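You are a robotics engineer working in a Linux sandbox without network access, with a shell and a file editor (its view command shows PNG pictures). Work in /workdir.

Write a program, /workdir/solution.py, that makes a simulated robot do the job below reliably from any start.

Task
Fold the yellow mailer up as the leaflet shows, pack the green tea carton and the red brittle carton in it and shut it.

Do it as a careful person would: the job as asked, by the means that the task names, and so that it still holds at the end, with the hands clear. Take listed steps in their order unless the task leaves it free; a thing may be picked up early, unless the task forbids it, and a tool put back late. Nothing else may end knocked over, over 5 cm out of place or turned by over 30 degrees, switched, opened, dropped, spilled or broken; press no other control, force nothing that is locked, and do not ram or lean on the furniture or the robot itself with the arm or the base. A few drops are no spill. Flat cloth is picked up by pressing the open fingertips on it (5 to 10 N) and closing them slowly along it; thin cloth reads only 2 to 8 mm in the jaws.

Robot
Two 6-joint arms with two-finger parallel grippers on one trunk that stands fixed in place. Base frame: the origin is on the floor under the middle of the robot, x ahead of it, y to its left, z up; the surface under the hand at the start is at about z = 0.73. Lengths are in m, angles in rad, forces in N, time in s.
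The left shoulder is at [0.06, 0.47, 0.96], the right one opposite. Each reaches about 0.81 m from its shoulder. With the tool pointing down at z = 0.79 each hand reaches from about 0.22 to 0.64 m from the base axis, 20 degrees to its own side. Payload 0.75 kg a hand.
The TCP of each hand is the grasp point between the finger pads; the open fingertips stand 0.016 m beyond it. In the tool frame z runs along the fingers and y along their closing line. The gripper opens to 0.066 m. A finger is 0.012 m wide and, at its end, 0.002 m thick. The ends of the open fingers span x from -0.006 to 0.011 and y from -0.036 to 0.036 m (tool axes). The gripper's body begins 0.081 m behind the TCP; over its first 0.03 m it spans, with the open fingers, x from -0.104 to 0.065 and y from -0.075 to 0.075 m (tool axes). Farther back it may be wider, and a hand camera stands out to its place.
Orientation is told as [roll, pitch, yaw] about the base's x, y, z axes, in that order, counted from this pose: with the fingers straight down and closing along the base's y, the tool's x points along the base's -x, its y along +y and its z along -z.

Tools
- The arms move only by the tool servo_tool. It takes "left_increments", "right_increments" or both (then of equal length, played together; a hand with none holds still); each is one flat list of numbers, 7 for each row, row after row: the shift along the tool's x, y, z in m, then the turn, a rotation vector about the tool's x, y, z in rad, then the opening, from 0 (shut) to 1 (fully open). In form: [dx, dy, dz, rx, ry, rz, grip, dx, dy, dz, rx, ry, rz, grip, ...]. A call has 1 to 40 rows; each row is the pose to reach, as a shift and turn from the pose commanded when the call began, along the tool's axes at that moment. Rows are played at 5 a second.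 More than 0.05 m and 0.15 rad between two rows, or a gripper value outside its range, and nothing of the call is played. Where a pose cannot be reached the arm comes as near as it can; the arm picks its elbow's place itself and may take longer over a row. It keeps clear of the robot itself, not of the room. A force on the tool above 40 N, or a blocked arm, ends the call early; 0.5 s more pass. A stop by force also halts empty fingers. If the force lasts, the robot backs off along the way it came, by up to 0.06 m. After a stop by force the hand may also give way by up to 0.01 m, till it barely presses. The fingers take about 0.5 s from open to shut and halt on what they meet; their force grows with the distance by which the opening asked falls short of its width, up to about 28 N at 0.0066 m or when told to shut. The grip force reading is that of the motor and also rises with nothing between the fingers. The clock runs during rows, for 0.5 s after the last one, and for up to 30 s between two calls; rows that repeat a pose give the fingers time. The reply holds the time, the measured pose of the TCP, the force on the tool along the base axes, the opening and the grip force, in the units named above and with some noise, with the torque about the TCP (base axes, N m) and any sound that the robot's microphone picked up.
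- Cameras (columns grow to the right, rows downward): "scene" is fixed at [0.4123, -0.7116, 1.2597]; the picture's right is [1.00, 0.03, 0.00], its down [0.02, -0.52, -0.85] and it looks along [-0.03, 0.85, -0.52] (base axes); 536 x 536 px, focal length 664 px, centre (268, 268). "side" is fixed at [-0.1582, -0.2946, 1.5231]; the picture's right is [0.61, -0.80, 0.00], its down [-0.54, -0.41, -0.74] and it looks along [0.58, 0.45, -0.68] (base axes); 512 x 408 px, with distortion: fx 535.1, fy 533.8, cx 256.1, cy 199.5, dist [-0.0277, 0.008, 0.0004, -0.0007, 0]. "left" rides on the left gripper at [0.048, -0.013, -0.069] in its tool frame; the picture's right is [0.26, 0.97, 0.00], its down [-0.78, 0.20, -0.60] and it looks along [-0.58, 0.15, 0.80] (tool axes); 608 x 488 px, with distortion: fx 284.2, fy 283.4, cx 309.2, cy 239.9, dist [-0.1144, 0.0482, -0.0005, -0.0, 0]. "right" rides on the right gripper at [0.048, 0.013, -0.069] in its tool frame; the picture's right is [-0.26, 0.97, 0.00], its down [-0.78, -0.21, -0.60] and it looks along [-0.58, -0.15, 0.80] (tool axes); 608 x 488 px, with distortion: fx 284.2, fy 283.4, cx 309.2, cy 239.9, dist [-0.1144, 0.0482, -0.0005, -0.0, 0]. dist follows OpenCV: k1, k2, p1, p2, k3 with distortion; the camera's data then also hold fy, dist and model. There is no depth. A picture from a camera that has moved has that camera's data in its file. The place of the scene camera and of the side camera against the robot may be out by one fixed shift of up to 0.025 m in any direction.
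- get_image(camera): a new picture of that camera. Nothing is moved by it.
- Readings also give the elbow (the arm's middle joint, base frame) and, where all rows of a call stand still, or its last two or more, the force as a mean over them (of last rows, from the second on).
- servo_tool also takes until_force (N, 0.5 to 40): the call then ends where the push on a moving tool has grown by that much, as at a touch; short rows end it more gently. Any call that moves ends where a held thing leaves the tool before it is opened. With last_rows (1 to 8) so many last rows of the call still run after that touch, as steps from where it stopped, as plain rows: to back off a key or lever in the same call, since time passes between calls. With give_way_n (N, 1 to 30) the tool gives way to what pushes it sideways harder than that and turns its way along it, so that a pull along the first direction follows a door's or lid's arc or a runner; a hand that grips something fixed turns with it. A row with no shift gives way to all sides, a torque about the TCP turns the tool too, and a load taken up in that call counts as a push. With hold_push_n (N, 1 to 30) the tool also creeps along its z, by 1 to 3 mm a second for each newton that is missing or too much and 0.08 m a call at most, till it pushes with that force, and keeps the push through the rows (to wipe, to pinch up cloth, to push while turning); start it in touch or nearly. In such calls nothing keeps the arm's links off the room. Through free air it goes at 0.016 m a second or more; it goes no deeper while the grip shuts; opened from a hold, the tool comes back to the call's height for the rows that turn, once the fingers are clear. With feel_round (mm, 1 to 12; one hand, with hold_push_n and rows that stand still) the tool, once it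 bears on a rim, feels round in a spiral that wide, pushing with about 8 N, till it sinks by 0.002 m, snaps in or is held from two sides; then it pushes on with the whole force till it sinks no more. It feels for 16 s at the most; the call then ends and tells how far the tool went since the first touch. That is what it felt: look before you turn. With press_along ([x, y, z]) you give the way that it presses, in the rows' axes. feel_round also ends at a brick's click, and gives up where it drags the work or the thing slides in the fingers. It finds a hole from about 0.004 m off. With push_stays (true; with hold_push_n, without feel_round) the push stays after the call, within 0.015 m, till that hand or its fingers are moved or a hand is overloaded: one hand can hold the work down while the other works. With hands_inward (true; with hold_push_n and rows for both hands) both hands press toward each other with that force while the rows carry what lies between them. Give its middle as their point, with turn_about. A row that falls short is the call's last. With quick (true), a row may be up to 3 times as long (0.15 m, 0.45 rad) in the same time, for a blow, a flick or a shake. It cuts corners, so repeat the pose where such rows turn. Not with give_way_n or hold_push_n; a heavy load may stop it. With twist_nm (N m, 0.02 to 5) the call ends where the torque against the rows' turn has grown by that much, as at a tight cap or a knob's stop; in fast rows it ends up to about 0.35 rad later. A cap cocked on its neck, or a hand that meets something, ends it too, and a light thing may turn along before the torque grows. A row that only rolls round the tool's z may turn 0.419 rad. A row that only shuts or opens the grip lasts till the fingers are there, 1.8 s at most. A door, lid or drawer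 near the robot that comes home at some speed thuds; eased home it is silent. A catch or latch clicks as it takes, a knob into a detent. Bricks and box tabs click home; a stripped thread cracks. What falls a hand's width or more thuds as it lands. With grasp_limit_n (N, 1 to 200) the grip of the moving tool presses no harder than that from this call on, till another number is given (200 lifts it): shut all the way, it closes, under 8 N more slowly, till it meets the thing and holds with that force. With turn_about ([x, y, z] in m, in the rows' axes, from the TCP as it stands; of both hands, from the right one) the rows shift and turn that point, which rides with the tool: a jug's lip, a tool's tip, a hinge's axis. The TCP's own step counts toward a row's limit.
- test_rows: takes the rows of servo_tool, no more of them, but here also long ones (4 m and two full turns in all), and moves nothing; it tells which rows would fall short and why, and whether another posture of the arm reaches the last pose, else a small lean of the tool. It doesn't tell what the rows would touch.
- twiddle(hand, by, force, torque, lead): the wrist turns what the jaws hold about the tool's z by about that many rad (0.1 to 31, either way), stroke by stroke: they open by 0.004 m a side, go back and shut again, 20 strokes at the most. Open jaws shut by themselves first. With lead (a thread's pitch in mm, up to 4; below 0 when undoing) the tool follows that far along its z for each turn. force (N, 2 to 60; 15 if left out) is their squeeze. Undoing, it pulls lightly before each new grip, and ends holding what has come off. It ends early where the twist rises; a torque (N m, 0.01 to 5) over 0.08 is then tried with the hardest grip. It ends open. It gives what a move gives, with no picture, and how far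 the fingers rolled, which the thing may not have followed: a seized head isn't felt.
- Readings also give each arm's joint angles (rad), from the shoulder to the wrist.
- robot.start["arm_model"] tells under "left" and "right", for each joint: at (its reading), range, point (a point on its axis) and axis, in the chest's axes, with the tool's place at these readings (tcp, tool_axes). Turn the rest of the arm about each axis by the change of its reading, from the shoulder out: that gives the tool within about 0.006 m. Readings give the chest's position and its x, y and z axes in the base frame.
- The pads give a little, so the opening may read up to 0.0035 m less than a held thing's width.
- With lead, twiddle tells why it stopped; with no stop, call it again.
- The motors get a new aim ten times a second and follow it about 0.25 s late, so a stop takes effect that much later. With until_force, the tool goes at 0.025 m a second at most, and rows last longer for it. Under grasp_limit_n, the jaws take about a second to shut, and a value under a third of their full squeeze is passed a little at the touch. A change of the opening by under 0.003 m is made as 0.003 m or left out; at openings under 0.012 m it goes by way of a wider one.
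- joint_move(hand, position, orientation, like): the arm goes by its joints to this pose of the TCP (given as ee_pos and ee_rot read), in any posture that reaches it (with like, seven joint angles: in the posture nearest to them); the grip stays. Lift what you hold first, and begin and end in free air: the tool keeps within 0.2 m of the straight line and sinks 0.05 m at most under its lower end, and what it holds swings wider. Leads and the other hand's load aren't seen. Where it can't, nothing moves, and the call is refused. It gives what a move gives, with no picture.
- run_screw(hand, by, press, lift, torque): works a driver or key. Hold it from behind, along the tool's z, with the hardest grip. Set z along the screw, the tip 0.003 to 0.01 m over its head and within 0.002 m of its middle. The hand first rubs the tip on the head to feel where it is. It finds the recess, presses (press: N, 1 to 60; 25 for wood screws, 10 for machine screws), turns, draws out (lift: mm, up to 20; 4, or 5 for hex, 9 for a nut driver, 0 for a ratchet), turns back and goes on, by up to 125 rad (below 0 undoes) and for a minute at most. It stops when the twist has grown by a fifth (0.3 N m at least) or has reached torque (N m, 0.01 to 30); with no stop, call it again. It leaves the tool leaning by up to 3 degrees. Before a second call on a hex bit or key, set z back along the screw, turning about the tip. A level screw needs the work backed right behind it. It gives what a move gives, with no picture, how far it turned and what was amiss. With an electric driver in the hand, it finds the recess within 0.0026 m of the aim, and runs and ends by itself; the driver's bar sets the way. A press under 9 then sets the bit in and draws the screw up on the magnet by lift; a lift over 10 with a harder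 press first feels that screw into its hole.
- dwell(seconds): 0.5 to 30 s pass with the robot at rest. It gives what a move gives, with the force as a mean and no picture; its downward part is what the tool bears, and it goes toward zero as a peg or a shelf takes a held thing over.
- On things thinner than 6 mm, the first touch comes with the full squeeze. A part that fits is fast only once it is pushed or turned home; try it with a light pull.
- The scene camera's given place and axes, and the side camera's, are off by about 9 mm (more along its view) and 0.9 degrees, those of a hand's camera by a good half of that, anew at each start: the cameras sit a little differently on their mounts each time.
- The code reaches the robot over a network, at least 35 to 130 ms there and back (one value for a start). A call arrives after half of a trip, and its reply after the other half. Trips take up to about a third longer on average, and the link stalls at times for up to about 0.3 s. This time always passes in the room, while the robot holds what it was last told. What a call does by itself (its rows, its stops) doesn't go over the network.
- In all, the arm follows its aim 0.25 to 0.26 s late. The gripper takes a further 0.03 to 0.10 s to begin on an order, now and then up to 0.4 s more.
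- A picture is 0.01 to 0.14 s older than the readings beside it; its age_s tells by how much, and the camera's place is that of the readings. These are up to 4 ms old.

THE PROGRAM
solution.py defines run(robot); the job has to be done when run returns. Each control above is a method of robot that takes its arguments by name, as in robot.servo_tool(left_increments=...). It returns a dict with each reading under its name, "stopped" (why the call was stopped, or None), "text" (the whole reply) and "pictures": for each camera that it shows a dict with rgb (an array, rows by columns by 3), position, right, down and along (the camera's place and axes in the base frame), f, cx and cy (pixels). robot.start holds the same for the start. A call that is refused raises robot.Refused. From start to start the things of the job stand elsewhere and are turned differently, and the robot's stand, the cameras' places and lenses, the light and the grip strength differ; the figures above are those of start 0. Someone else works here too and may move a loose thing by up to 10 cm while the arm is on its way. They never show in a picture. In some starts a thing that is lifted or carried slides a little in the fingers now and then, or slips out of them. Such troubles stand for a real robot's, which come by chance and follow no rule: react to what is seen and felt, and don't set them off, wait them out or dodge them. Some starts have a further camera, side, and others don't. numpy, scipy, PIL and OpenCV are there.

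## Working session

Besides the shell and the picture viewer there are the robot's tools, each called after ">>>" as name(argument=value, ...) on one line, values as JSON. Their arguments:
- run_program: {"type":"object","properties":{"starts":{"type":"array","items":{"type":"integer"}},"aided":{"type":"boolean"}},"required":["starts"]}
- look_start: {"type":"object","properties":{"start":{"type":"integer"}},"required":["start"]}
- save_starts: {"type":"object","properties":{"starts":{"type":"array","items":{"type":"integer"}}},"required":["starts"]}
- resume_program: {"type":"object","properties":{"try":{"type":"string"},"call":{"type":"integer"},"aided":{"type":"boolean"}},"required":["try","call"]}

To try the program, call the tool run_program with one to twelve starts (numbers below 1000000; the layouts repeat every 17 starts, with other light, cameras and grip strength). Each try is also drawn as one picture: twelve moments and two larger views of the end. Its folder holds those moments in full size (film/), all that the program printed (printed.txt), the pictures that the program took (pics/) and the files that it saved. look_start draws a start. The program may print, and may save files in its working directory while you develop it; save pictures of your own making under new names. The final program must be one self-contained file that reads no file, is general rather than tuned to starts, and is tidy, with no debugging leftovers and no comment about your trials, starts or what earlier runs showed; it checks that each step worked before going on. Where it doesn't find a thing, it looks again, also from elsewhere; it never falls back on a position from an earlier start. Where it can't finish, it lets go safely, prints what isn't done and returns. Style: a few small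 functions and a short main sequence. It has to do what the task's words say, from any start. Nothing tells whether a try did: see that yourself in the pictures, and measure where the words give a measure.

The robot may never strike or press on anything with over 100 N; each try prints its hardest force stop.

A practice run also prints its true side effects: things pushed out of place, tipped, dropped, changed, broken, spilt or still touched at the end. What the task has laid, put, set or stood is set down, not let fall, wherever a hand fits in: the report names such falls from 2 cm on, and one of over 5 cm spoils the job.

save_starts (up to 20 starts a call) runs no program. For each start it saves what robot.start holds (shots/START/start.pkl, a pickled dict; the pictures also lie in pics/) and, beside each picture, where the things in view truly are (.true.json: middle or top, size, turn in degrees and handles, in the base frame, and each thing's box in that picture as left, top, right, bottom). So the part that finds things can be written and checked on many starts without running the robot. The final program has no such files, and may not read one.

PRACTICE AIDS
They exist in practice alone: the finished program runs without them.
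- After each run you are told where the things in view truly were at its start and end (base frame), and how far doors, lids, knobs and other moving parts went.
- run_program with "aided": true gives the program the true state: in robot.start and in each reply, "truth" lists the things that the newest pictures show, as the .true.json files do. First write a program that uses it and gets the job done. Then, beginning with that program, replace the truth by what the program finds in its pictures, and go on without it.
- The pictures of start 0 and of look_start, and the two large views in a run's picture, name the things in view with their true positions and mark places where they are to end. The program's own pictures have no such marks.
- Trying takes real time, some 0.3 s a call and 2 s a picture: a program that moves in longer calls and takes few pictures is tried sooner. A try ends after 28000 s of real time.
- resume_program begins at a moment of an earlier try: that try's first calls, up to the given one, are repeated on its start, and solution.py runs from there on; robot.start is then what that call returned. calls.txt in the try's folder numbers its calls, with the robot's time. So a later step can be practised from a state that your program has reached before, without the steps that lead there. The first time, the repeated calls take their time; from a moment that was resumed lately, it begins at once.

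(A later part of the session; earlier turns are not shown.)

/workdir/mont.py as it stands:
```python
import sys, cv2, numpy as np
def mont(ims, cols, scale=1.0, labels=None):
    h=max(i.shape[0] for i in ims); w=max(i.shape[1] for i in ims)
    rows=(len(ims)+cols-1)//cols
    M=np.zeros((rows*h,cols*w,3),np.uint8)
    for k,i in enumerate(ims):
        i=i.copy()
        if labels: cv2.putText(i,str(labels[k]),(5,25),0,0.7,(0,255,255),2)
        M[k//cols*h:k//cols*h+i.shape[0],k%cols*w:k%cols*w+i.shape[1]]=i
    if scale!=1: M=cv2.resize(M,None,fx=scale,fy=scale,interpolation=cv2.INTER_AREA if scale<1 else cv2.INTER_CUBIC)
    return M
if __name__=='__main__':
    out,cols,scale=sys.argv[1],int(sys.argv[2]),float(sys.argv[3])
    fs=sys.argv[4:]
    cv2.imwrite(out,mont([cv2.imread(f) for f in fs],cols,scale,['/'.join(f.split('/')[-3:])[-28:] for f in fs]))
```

View /workdir/v/s.png

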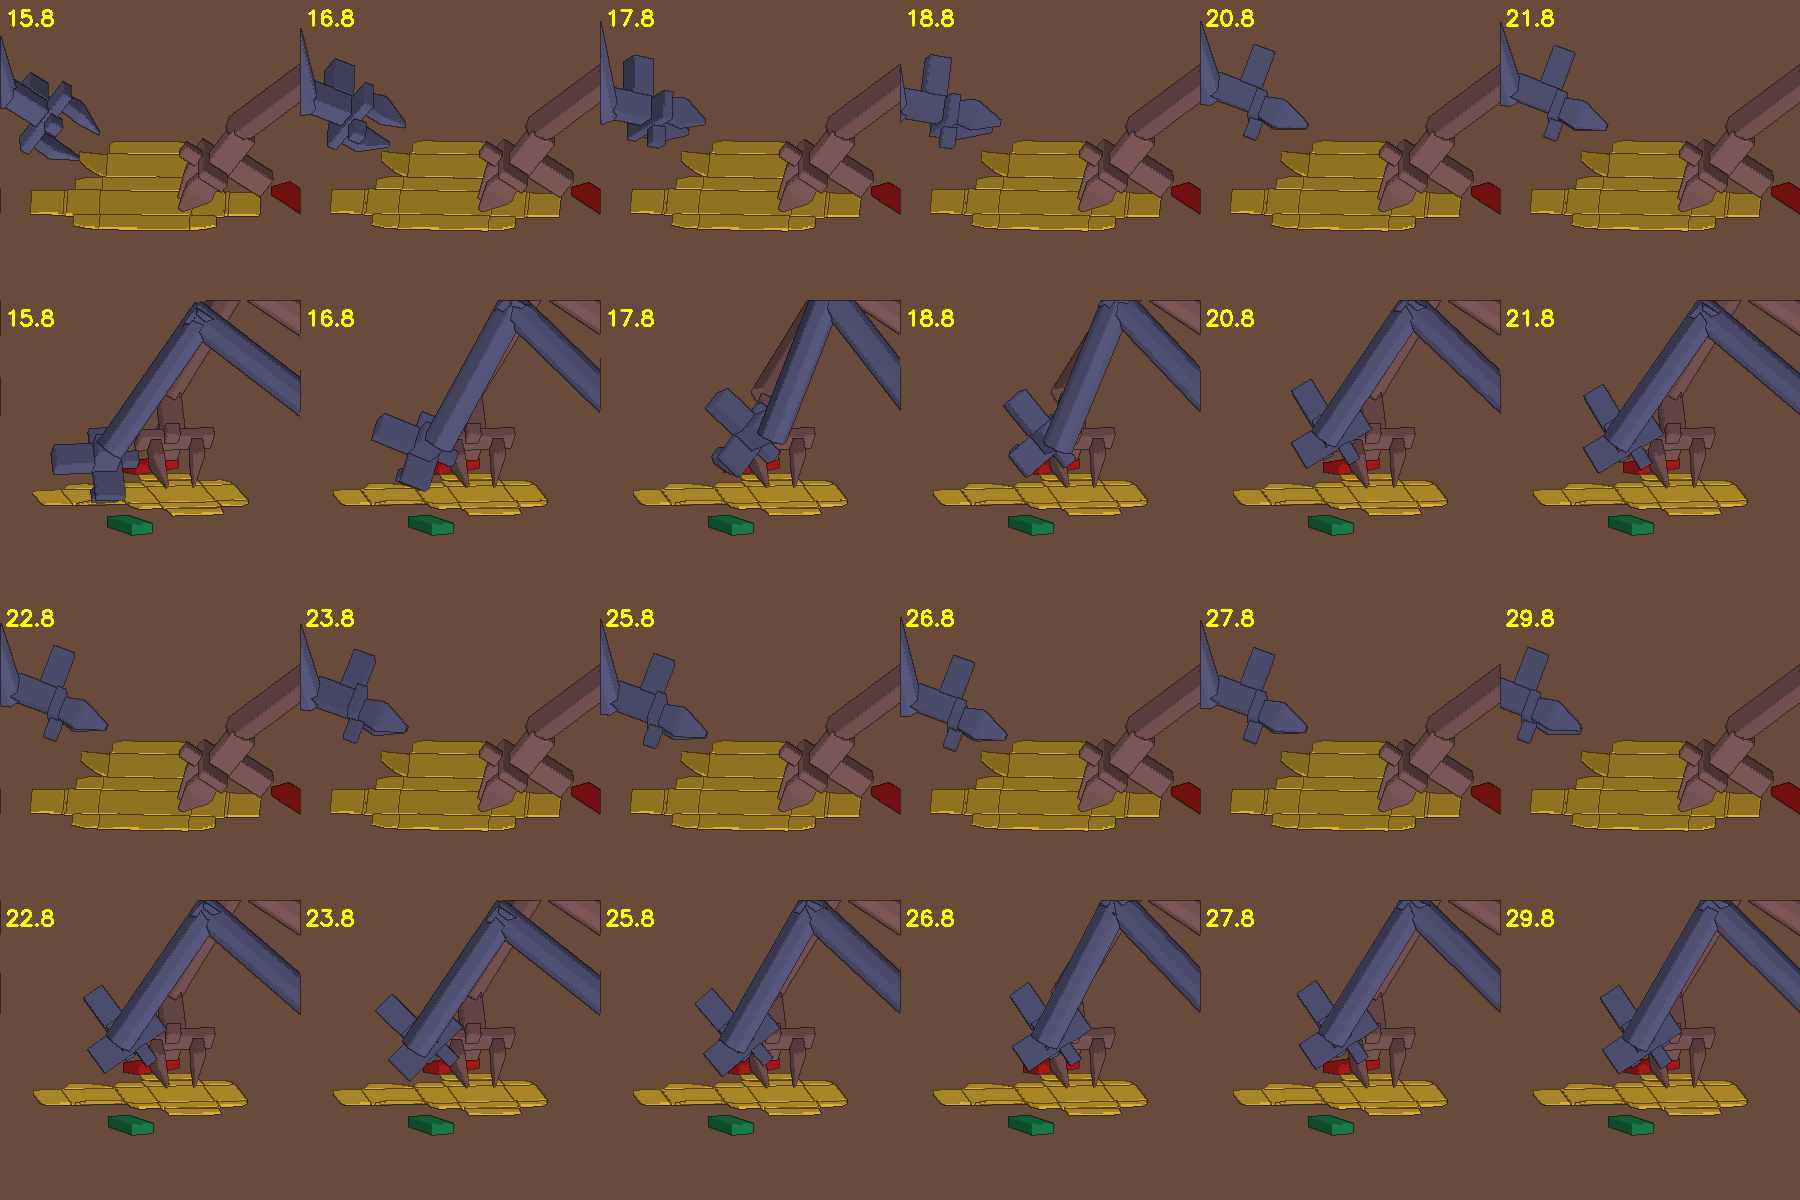

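```bash
cd /workdir && ls -la && wc -l p/* src/* sim.py && nproc && free -g
```

```text
total 107484
drwxr-xr-x 10 agent agent      4096 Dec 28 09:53 .
drwxr-xr-x 22 root  root       4096 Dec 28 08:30 ..
drwxr-xr-x  2 agent agent      4096 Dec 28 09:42 __pycache__
-rw-r--r--  1 agent agent       986 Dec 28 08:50 an1.py
-rw-r--r--  1 agent agent       715 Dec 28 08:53 an2.py
-rw-r--r--  1 agent agent      1759 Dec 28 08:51 an3.py
-rw-r--r--  1 agent agent      2157 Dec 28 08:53 an4.py
-rw-r--r--  1 agent agent      1353 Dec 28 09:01 an5.py
-rw-r--r--  1 agent agent       546 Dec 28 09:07 an6.py
-rw-r--r--  1 agent agent      1056 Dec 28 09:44 an7.py
-rw-r--r--  1 agent agent      1148 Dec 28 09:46 an8.py
-rw-r--r--  1 agent agent 109921784 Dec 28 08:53 fits.pkl
-rw-r--r--  1 agent agent      3693 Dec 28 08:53 flat.py
-rw-r--r--  1 agent agent      2253 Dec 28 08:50 geo.py
-rwxr-xr-x  1 agent agent       145 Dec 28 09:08 last
-rwxr-xr-x  1 agent agent       139 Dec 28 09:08 mk
-rw-r--r--  1 agent agent       772 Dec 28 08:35 mont.py
drwxr-xr-x  2 agent agent      4096 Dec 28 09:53 p
drwxr-xr-x  2 agent agent      4096 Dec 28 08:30 pics
drwxr-xr-x 17 agent agent      4096 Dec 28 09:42 runs
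drwxr-xr-x 19 agent agent      4096 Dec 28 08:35 shots
-rw-r--r--  1 agent agent     15155 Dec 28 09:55 sim.py
-rw-r--r--  1 agent agent     13600 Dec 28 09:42 solution.py
drwxr-xr-x  2 agent agent      4096 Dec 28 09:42 src
drwxr-xr-x  3 agent agent      4096 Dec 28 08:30 start0
-rw-r--r--  1 agent agent       347 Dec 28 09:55 t1.py
-rw-r--r--  1 agent agent       690 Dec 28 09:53 t2.py
drwxr-xr-x  2 agent agent      4096 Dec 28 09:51 v
  112 p/a_geom.py
  166 p/b_arm.py
   40 p/dev.py
   24 p/x1.py
   31 src/base0.py
   28 src/base1.py
   91 src/base2.py
   13 src/e1.py
   14 src/e10.py
   20 src/e11.py
   12 src/e12.py
   18 src/e2.py
   22 src/e3.py
   24 src/e4.py
   20 src/e5.py
   20 src/e6.py
   12 src/e7.py
   17 src/e8.py
   16 src/e9.py
   55 src/flatfit.py
   37 src/kin.py
   34 src/mot.py
  171 sim.py
  997 total
2
               total        used        free      shared  buff/cache   available
Mem:               3           0           3           0           0           3
Swap:              0           0           0
```

```bash
cd /workdir && cat p/a_geom.py p/b_arm.py p/dev.py p/x1.py
```

```text
"""Folds the yellow mailer, packs the two cartons in it and shuts it.

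The mailer's frame has its origin under the middle of the floor panel, x toward the lid and y to
the left. Places on the mailer are given in mm and degrees for its left half and mirrored for the right.
"""
from collections import namedtuple

import cv2
import numpy as np
from scipy.optimize import least_squares
from scipy.spatial.transform import Rotation

TABLE = 0.73
BOARD = 2.6
OPENING = 0.066
SIDES = {'left': 1, 'right': -1}
OTHER = {'left': 'right', 'right': 'left'}


class Trouble(Exception):
    """A step did not work out."""


# ---------------------------------------------------------------- geometry

def exp(vector):
    return cv2.Rodrigues(np.asarray(vector, float))[0]


def log(matrix):
    return Rotation.from_matrix(matrix).as_rotvec()


def pose(place=(0, 0, 0), turn=np.eye(3)):
    result = np.eye(4)
    result[:3, :3], result[:3, 3] = turn, place
    return result


def inv(frame):
    return pose(-frame[:3, :3].T @ frame[:3, 3], frame[:3, :3].T)


def apply(frame, points):
    return np.asarray(points) @ frame[:3, :3].T + frame[:3, 3]


def gap(a, b):
    """Shift and turn that lead from pose b to pose a."""
    return np.r_[a[:3, 3] - b[:3, 3], log(a[:3, :3] @ b[:3, :3].T)]


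def about(axis, degrees, point=(0, 0, 0)):
    """The turn about an axis through a point (mm)."""
    turn, point = exp(np.radians(degrees) * np.asarray(axis)), np.asarray(point) / 1000
    return pose(point - turn @ point, turn)


def on_table(x, y, degrees):
    return pose([x, y, TABLE], exp([0, 0, np.radians(degrees)]))


def heading(frame):
    return np.degrees(np.arctan2(frame[1, 0], frame[0, 0]))


# ---------------------------------------------------------------- the mailer

Panel = namedtuple('Panel', 'parent hinge axis outline')


def both_halves(half):
    return half + [(x, -y) for x, y in reversed(half)]


def make_panels():
    panels = {
        'floor': Panel(None, None, None, both_halves([(-56.5, 93.2), (56.5, 93.2)])),
        'front wall': Panel('floor', (-56.5, 0), (0, 1, 0), both_halves(
            [(-110.5, 0.1), (-112, 5.3), (-115.8, 9.1), (-121, 10.5), (-121, 90), (-56.5, 90)])),
        'back wall': Panel('floor', (56.5, 0), (0, -1, 0), both_halves([(56.5, 90), (121.5, 90)])),
        'lid': Panel('back wall', (121.5, 0), (0, -1, 0), both_halves([(121.5, 82), (231.4, 82)])),
        'tuck flap': Panel('lid', (231.4, 0), (0, -1, 0), both_halves(
            [(231.4, 77.5), (269, 77.5), (279.5, 74.7), (287.2, 67), (290, 56.5)]))}
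    ear = [(60, 90), (60, 138), (63, 142), (104, 142), (117, 117), (119, 90)]
    for side, sign in SIDES.items():
        for name, parent, outline in (
                ('front ear', 'front wall', [(-x, y) for x, y in reversed(ear)]),
                ('back ear', 'back wall', ear),
                ('outer wall', 'floor', [(-57.5, 93.2), (-57.5, 158.3), (57.5, 158.3), (57.5, 93.2)]),
                ('wall top', side + ' outer wall', [(-53.8, 158.3), (-53.8, 165), (53.8, 165), (53.8, 158.3)]),
                ('inner wall', side + ' wall top', [(-53.8, 165), (-51, 228.4), (51, 228.4), (53.8, 165)]),
                ('lid wing', 'lid', [(124.6, 82), (127.5, 95), (134.6, 108), (147.8, 122), (170, 138),
                                     (205, 138), (224, 82)])):
            outline = [(x, sign * y) for x, y in outline][::sign]
            panels[f'{side} {name}'] = Panel(parent, (0, outline[0][1]), (sign, 0, 0), outline)
    return panels


PANELS = make_panels()
CREASES = list(PANELS)[1:]


def panel_frames(place, angles):
    """For each panel, the frame that takes points of the flat blank to where they are now."""
    frames = {'floor': place}
    for name in CREASES:
        parent, hinge, axis, _ = PANELS[name]
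        frames[name] = frames[parent] @ about(axis, angles.get(name, 0), (*hinge, BOARD / 2))
    return frames


# ---------------------------------------------------------------- the arms

JOINTS = [0, 1, 3, 4, 5, 6]
STIFFNESS = np.array([100, 265, 227, 40, 80, 20.])
PLAY = np.array([.006, .011, .007, .003, .002, .004])
SAG = np.array([0, -.007, .002, 0, 0, 0])
POINTING_DOWN = np.diag([-1., 1., -1.])

Key = namedtuple('Key', 'pose grip push step')


def camera_pose(picture):
    axes = np.array([picture['right'], picture['down'], picture['along']]).T
    return pose(picture['position'], Rotation.from_matrix(axes).as_matrix())


class Arm:
    """One arm's kinematics, its calibration and what it was last told."""

    def __init__(self, start, side):
        model, chest = start['arm_model'][side], np.array(start['chest position'])
        self.side = side
        self.home = np.array(model['at'])[JOINTS]
        self.limits = np.array(model['range'])[JOINTS].T + [[0.02], [-0.02]]
        self.points = np.array(model['point'])[JOINTS] + chest
        self.axes = np.array(model['axis'])[JOINTS]
        self.axes /= np.linalg.norm(self.axes, axis=1)[:, None]
        self.tool = pose(model['tcp'] + chest, Rotation.from_matrix(np.array(model['tool_axes']).T).as_matrix())
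        self.offsets = np.zeros(6)
        self.grip = min(1., start[side + '_width'] / OPENING)
        self.read(start)
        self.restart()
        self.mount = inv(self.reading) @ camera_pose(start['pictures'][side])

    def read(self, reply):
        turn = Rotation.from_euler('xyz', reply[self.side + '_ee_rot']).as_matrix() @ POINTING_DOWN
        self.reading = pose(reply[self.side + '_ee_pos'], turn)
        self.joints = self.solve(self.reading, np.array(reply[self.side + '_joint angles'])[JOINTS], 0.1)[0]
        self.width = reply[self.side + '_width']

    def restart(self):
        """Takes the measured pose as the commanded one."""
        self.command, self.goal = self.reading, self.joints + self.offsets
        self.lead, self.push = np.zeros(6), np.zeros(3)

    def chain(self, joints):
        """The tool's pose and the Jacobian."""
        frame, points, axes = np.eye(4), [], []
        for point, axis, angle in zip(self.points, self.axes, joints - self.home):
            points.append(apply(frame, point))
            axes.append(frame[:3, :3] @ axis)
            turn = exp(axis * angle)
            frame = frame @ pose(point - turn @ point, turn)
        frame = frame @ self.tool
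        return frame, np.r_[np.cross(axes, frame[:3, 3] - points).T, np.transpose(axes)]

    def forward(self, joints):
        return self.chain(joints)[0]

    def solve(self, target, joints, slack=0.):
        """The joints for a pose, near the given ones, and whether they reach it."""
        for _ in range(50):
            frame, jacobian = self.chain(joints)
            miss = gap(target, frame)
            if np.abs(miss).max() < 1e-5:
                return joints, True
            change = np.linalg.solve(jacobian.T @ jacobian + 1e-5 * np.eye(6), jacobian.T @ miss)
            joints = joints + change * min(1, 0.3 / np.abs(change).max())
            joints = np.clip(joints, self.limits[0] - slack, self.limits[1] + slack)
        return joints, False

    def posture(self, target):
        """Joints for a pose with the wrist bent down, whatever the present ones are."""
        for roll in (0, 2, -2):
            joints, reached = self.solve(target, np.array([0.9, 0.5, 1.2, 0, 1.2, roll]))
            if reached and abs(joints[3]) < 2.2:
                return joints
        raise Trouble(f'the {self.side} hand cannot reach {target[:3, 3].round(3)}')

    def where(self):
        return self.forward(self.joints + self.offsets)

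    def route(self, keys):
        """Rows (joints, grip, push) through the keys: straight, or by the joints for a key with no step."""
        rows, joints, grip, push = [], self.goal, self.grip, self.push
        for key in keys:
            begin = self.forward(joints)
            if key.step is None:
                way = [joints, self.posture(key.pose)]
            else:
                way, change = [joints], gap(key.pose, begin)
                count = max(1, int(np.ceil(max(np.linalg.norm(change[:3]) / key.step, np.linalg.norm(change[3:]) / 0.12))))
                for part in np.outer(np.arange(1, count + 1) / count, change):
                    reached, found = self.solve(pose(begin[:3, 3] + part[:3], exp(part[3:]) @ begin[:3, :3]), way[-1])
                    if not found:
                        raise Trouble(f'the {self.side} hand cannot reach {key.pose[:3, 3].round(3)}')
                    way.append(reached)
            way = [row for a, b in zip(way, way[1:]) for row in self.between(a, b)]
            for part, row in zip(np.arange(1, len(way) + 1) / len(way), way):
                rows.append((row, grip + part * (key.grip - grip), push + part * (key.push - push)))
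            joints, grip, push = rows[-1]
        return rows

    def between(self, a, b):
        """Evenly spaced joints from a to b, close enough for the rows' limits."""
        for count in range(max(1, int(np.abs(b - a).max() / 0.2)), 200):
            way = np.linspace(a, b, count + 1)
            poses = [self.forward(joints) for joints in way]
            steps = np.array([gap(p, q) for p, q in zip(poses, poses[1:])])
            if np.linalg.norm(steps[:, :3], axis=1).max() < 0.038 and np.linalg.norm(steps[:, 3:], axis=1).max() < 0.125:
                break
        return list(way[1:])

    def increments(self, rows):
        """The rows as servo_tool takes them, led on for the joints' friction, their sag and the push."""
        numbers, origin = [], inv(self.command)
        for joints, self.grip, self.push in rows:
            self.lead = np.clip(self.lead + 3 * (joints - self.goal), -PLAY, PLAY)
            self.goal = joints
            strain = self.chain(joints)[1][:3].T @ self.push / STIFFNESS
            self.command = self.forward(joints - self.offsets + self.lead + SAG + strain)
            step = origin @ self.command
            numbers += [*step[:3, 3], *log(step[:3, :3]), np.clip(self.grip, 0, 1)]
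        return [float(number) for number in numbers]


def key(side, frame, tip, toward, lean, spin=0, grip=0., finger=0, push=(0, 0, 0), step=12):
    """A pose of the hand with a fingertip at a place (mm) in a frame; mirrored for the right side.

    The fingers point down, leaning toward an azimuth. With spin 0 or 180 the jaws lie in the plane of
    the lean, and finger is 1 for the lower tip, -1 for the upper one and 0 for the middle between them.
    """
    mirror = np.diag([1, SIDES[side], 1])
    turn = (about((0, 0, 1), toward - 90) @ about((1, 0, 0), lean))[:3, :3] @ POINTING_DOWN @ exp([0, 0, np.radians(spin)])
    point = np.array([0.003, -finger * np.cos(np.radians(spin)) * (grip * OPENING / 2 + 0.0005), 0.016])
    local = pose(mirror @ (np.array(tip) / 1000 - turn @ point), mirror @ turn @ mirror)
    return Key(frame @ local, grip, frame[:3, :3] @ mirror @ push, step and step / 1000)


class Cell:
    """The robot and what is known of the mailer."""

    def __init__(self, robot):
        self.robot, self.reply = robot, robot.start
        self.arms = {side: Arm(robot.start, side) for side in SIDES}
        self.place, self.angles = None, dict.fromkeys(CREASES, 0.)

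    def frames(self, **changes):
        return panel_frames(self.place, {**self.angles, **changes})

    def move(self, options=None, **keys):
        """Takes one hand or both through their keys."""
        routes = {side: self.arms[side].route(way) for side, way in keys.items()}
        length = max(map(len, routes.values()))
        for first in range(0, length, 40):
            rows = {side + '_increments': self.arms[side].increments((route + route[-1:] * length)[first:min(length, first + 40)])
                    for side, route in routes.items()}
            self.reply = self.robot.servo_tool(**rows, **(options or {}))
            for arm in self.arms.values():
                arm.read(self.reply)
            if self.reply['stopped']:
                for side in routes:
                    self.arms[side].restart()
                raise Trouble(self.reply['stopped'])


# ---- development helpers
import pickle, time, os
np.set_printoptions(precision=1, suppress=True, linewidth=200)
class Spy:
    "counts calls and logs pictures"
    def __init__(s, robot, n=0): s.r = robot; s.start = robot.start; s.Refused = robot.Refused; s.n = n; s.known = {}; s.note(robot.start); s.t0 = time.time()
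    def note(s, r):
        s.fresh = [t['name'] for t in r.get('truth', [])]
        for t in r.get('truth', []): s.known[t['name']] = t
    def __getattr__(s, k):
        def f(**kw):
            r = getattr(s.r, k)(**kw); s.n += 1; s.note(r)
            extra = [l for l in r['text'].split('\n') if l and not l.startswith(('t:', 'left_', 'right_', 'chest', 'left joints', 'right joints'))]
            if extra and k != 'get_image': print('TEXT', s.n, extra)
            return r
        return f
def short(n): return ''.join(w[0] for w in n.split()).upper() if ' ' in n else n
def use_truth(cell, place=True):
    K = cell.robot.known; m = K['yellow mailer']
    if place: cell.place = on_table(*m['centre'][:2], m['yaw'] + 90)
    for n in CREASES:
        if 'yellow mailer ' + n in K: cell.angles[n] = K['yellow mailer ' + n]['now']
def say(cell, label='', side=None):
    K = cell.robot.known; m = K.get('yellow mailer'); s = ''
    if side:
        a = cell.arms[side]; t = [.003, 0, .016]; p = apply(inv(cell.place) @ a.where(), t)*1000
        s = f"tip {p} err {p - apply(inv(cell.place) @ a.forward(a.goal), t)*1000} w {a.width*1000:.0f}"
    ang = ' '.join(f"{short(n)}{'' if 'yellow mailer '+n in cell.robot.fresh else '?'} {K['yellow mailer '+n]['now']:.{int(abs(K['yellow mailer '+n]['now']) < 10)}f}" for n in CREASES if abs(K.get('yellow mailer '+n, {'now': 0})['now']) > 0.45)
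    print(cell.robot.n, f"t{cell.reply['t']:.0f}", label, s, m and f"| {np.array(m['centre'][:2])*1000} {m['yaw']+90:.0f}{' tilt %.0f' % m['tilt'] if m['tilt'] > .5 else ''} |", ang, flush=True)
def keep(cell, name):
    if hasattr(cell.robot.r, 'dump'): return
    d = {k: v for k, v in cell.__dict__.items() if k not in ('robot', 'arms')}
    pickle.dump((d, {h: a.__dict__ for h, a in cell.arms.items()}, cell.robot.n, cell.robot.known), open(name + '.state', 'wb')); print('STATE', name, 'at call', cell.robot.n)
def back(robot, path):
    d, arms, n, known = pickle.load(open(path, 'rb')); cell = Cell.__new__(Cell); cell.__dict__.update(d); cell.arms = {}
    for h in arms: cell.arms[h] = Arm.__new__(Arm); cell.arms[h].__dict__.update(arms[h])
    cell.robot = Spy(robot, n); cell.robot.known = {**known, **cell.robot.known}
    return cell


def hold(cell, side, x, y, toward, lean, spin, grip=0):
    K = lambda z, **k: key(side, cell.place, (x, y, z), toward, lean, spin, grip, **k)
    return [K(60, step=None), K(10, step=25), K(BOARD, step=5), K(BOARD, push=(0, 0, -6)), K(BOARD, push=(0, 0, -13))]
def lift(cell, side, F, spin):
    K = lambda y, z, lean, push=(0, 0, 0), step=4: key(side, F, (0, y, z), -90, lean, spin, 1, 1, push, step)
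    cell.move(**{side: [K(8, 10, 10, step=15), K(8, 0, 10, (0, 0, -3)), K(0, 0, 10, (0, -2, -3)), K(0, 0, 10, (0, -5, -3)), K(0, 2, 10, (0, -4, 0), 2), K(-1, 12, 10, (0, -4, 0), 2)]}); say(cell, 'up', side)
    cell.move(**{side: [K(0, 5, 10, (0, -2, 0)), K(10, 4, 10)]}); say(cell, 'off', side)
    cell.move(**{side: [K(8, 0, 15, (0, 0, -3)), K(0, 0, 15, (0, -2, -3)), K(0, 0, 15, (0, -4, -3)), K(0, 3, 20, (0, -4, 0), 2), K(-1, 12, 45, (0, -3, 0), 2), K(-18, 16, 55)]}); say(cell, 'under', side)
def lid_test(cell):
    M = cell.place
    cell.move(right=hold(cell, 'right', -10, 70, -90, 35, 90, 0.8), left=[key('left', M, (187, 150, 30), -90, 10, 180, 1, 1, step=None)]); say(cell, 'hold', 'right')
    use_truth(cell); M = cell.place
    lift(cell, 'left', M @ pose((.187, .138, 0)), 180); keep(cell, 'under')
def lid_test2(cell):
    use_truth(cell)
    W = lambda a, l, z=8, g=1, y=118, lean=60, az=-90, f=1, **k: key('left', cell.frames(**{'back wall': a, 'lid': l})['lid'], (187, y, z), az, lean, 180, g, f, **k)
    cell.move(left=[W(a, min(a, 10)) for a in range(5, 45, 10)]); say(cell, 'swing', 'left')
    cell.move(left=[W(50, 8, z=0, y=105, lean=88, az=-100), W(55, 5, z=0, y=80, lean=90, az=-110)]); say(cell, 'swing', 'left')
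    cell.move(left=[W(55, 5, z=0, y=80, lean=90, az=-110, g=g) for g in (0.5, 0.05, 0, 0)]); say(cell, 'pinch', 'left')
    P = lambda a, l, g=0: W(a, l, z=1.3, y=80, lean=90, az=-110, f=0, g=g, step=8)
    for a, l in ((70, -15), (80, -35), (95, -50), (112, -55), (88, -31)):
        cell.move(left=[P(a, l)]); say(cell, f'{a} {l}', 'left')
    cell.move(left=[P(88, -31, 0.6)]*3); say(cell, 'open', 'left')
    cell.move(left=[W(88, -31, z=1.3, y=170, lean=90, az=-110, f=0, g=0.6, step=30)]); say(cell, 'out', 'left'); keep(cell, 'lid')
```

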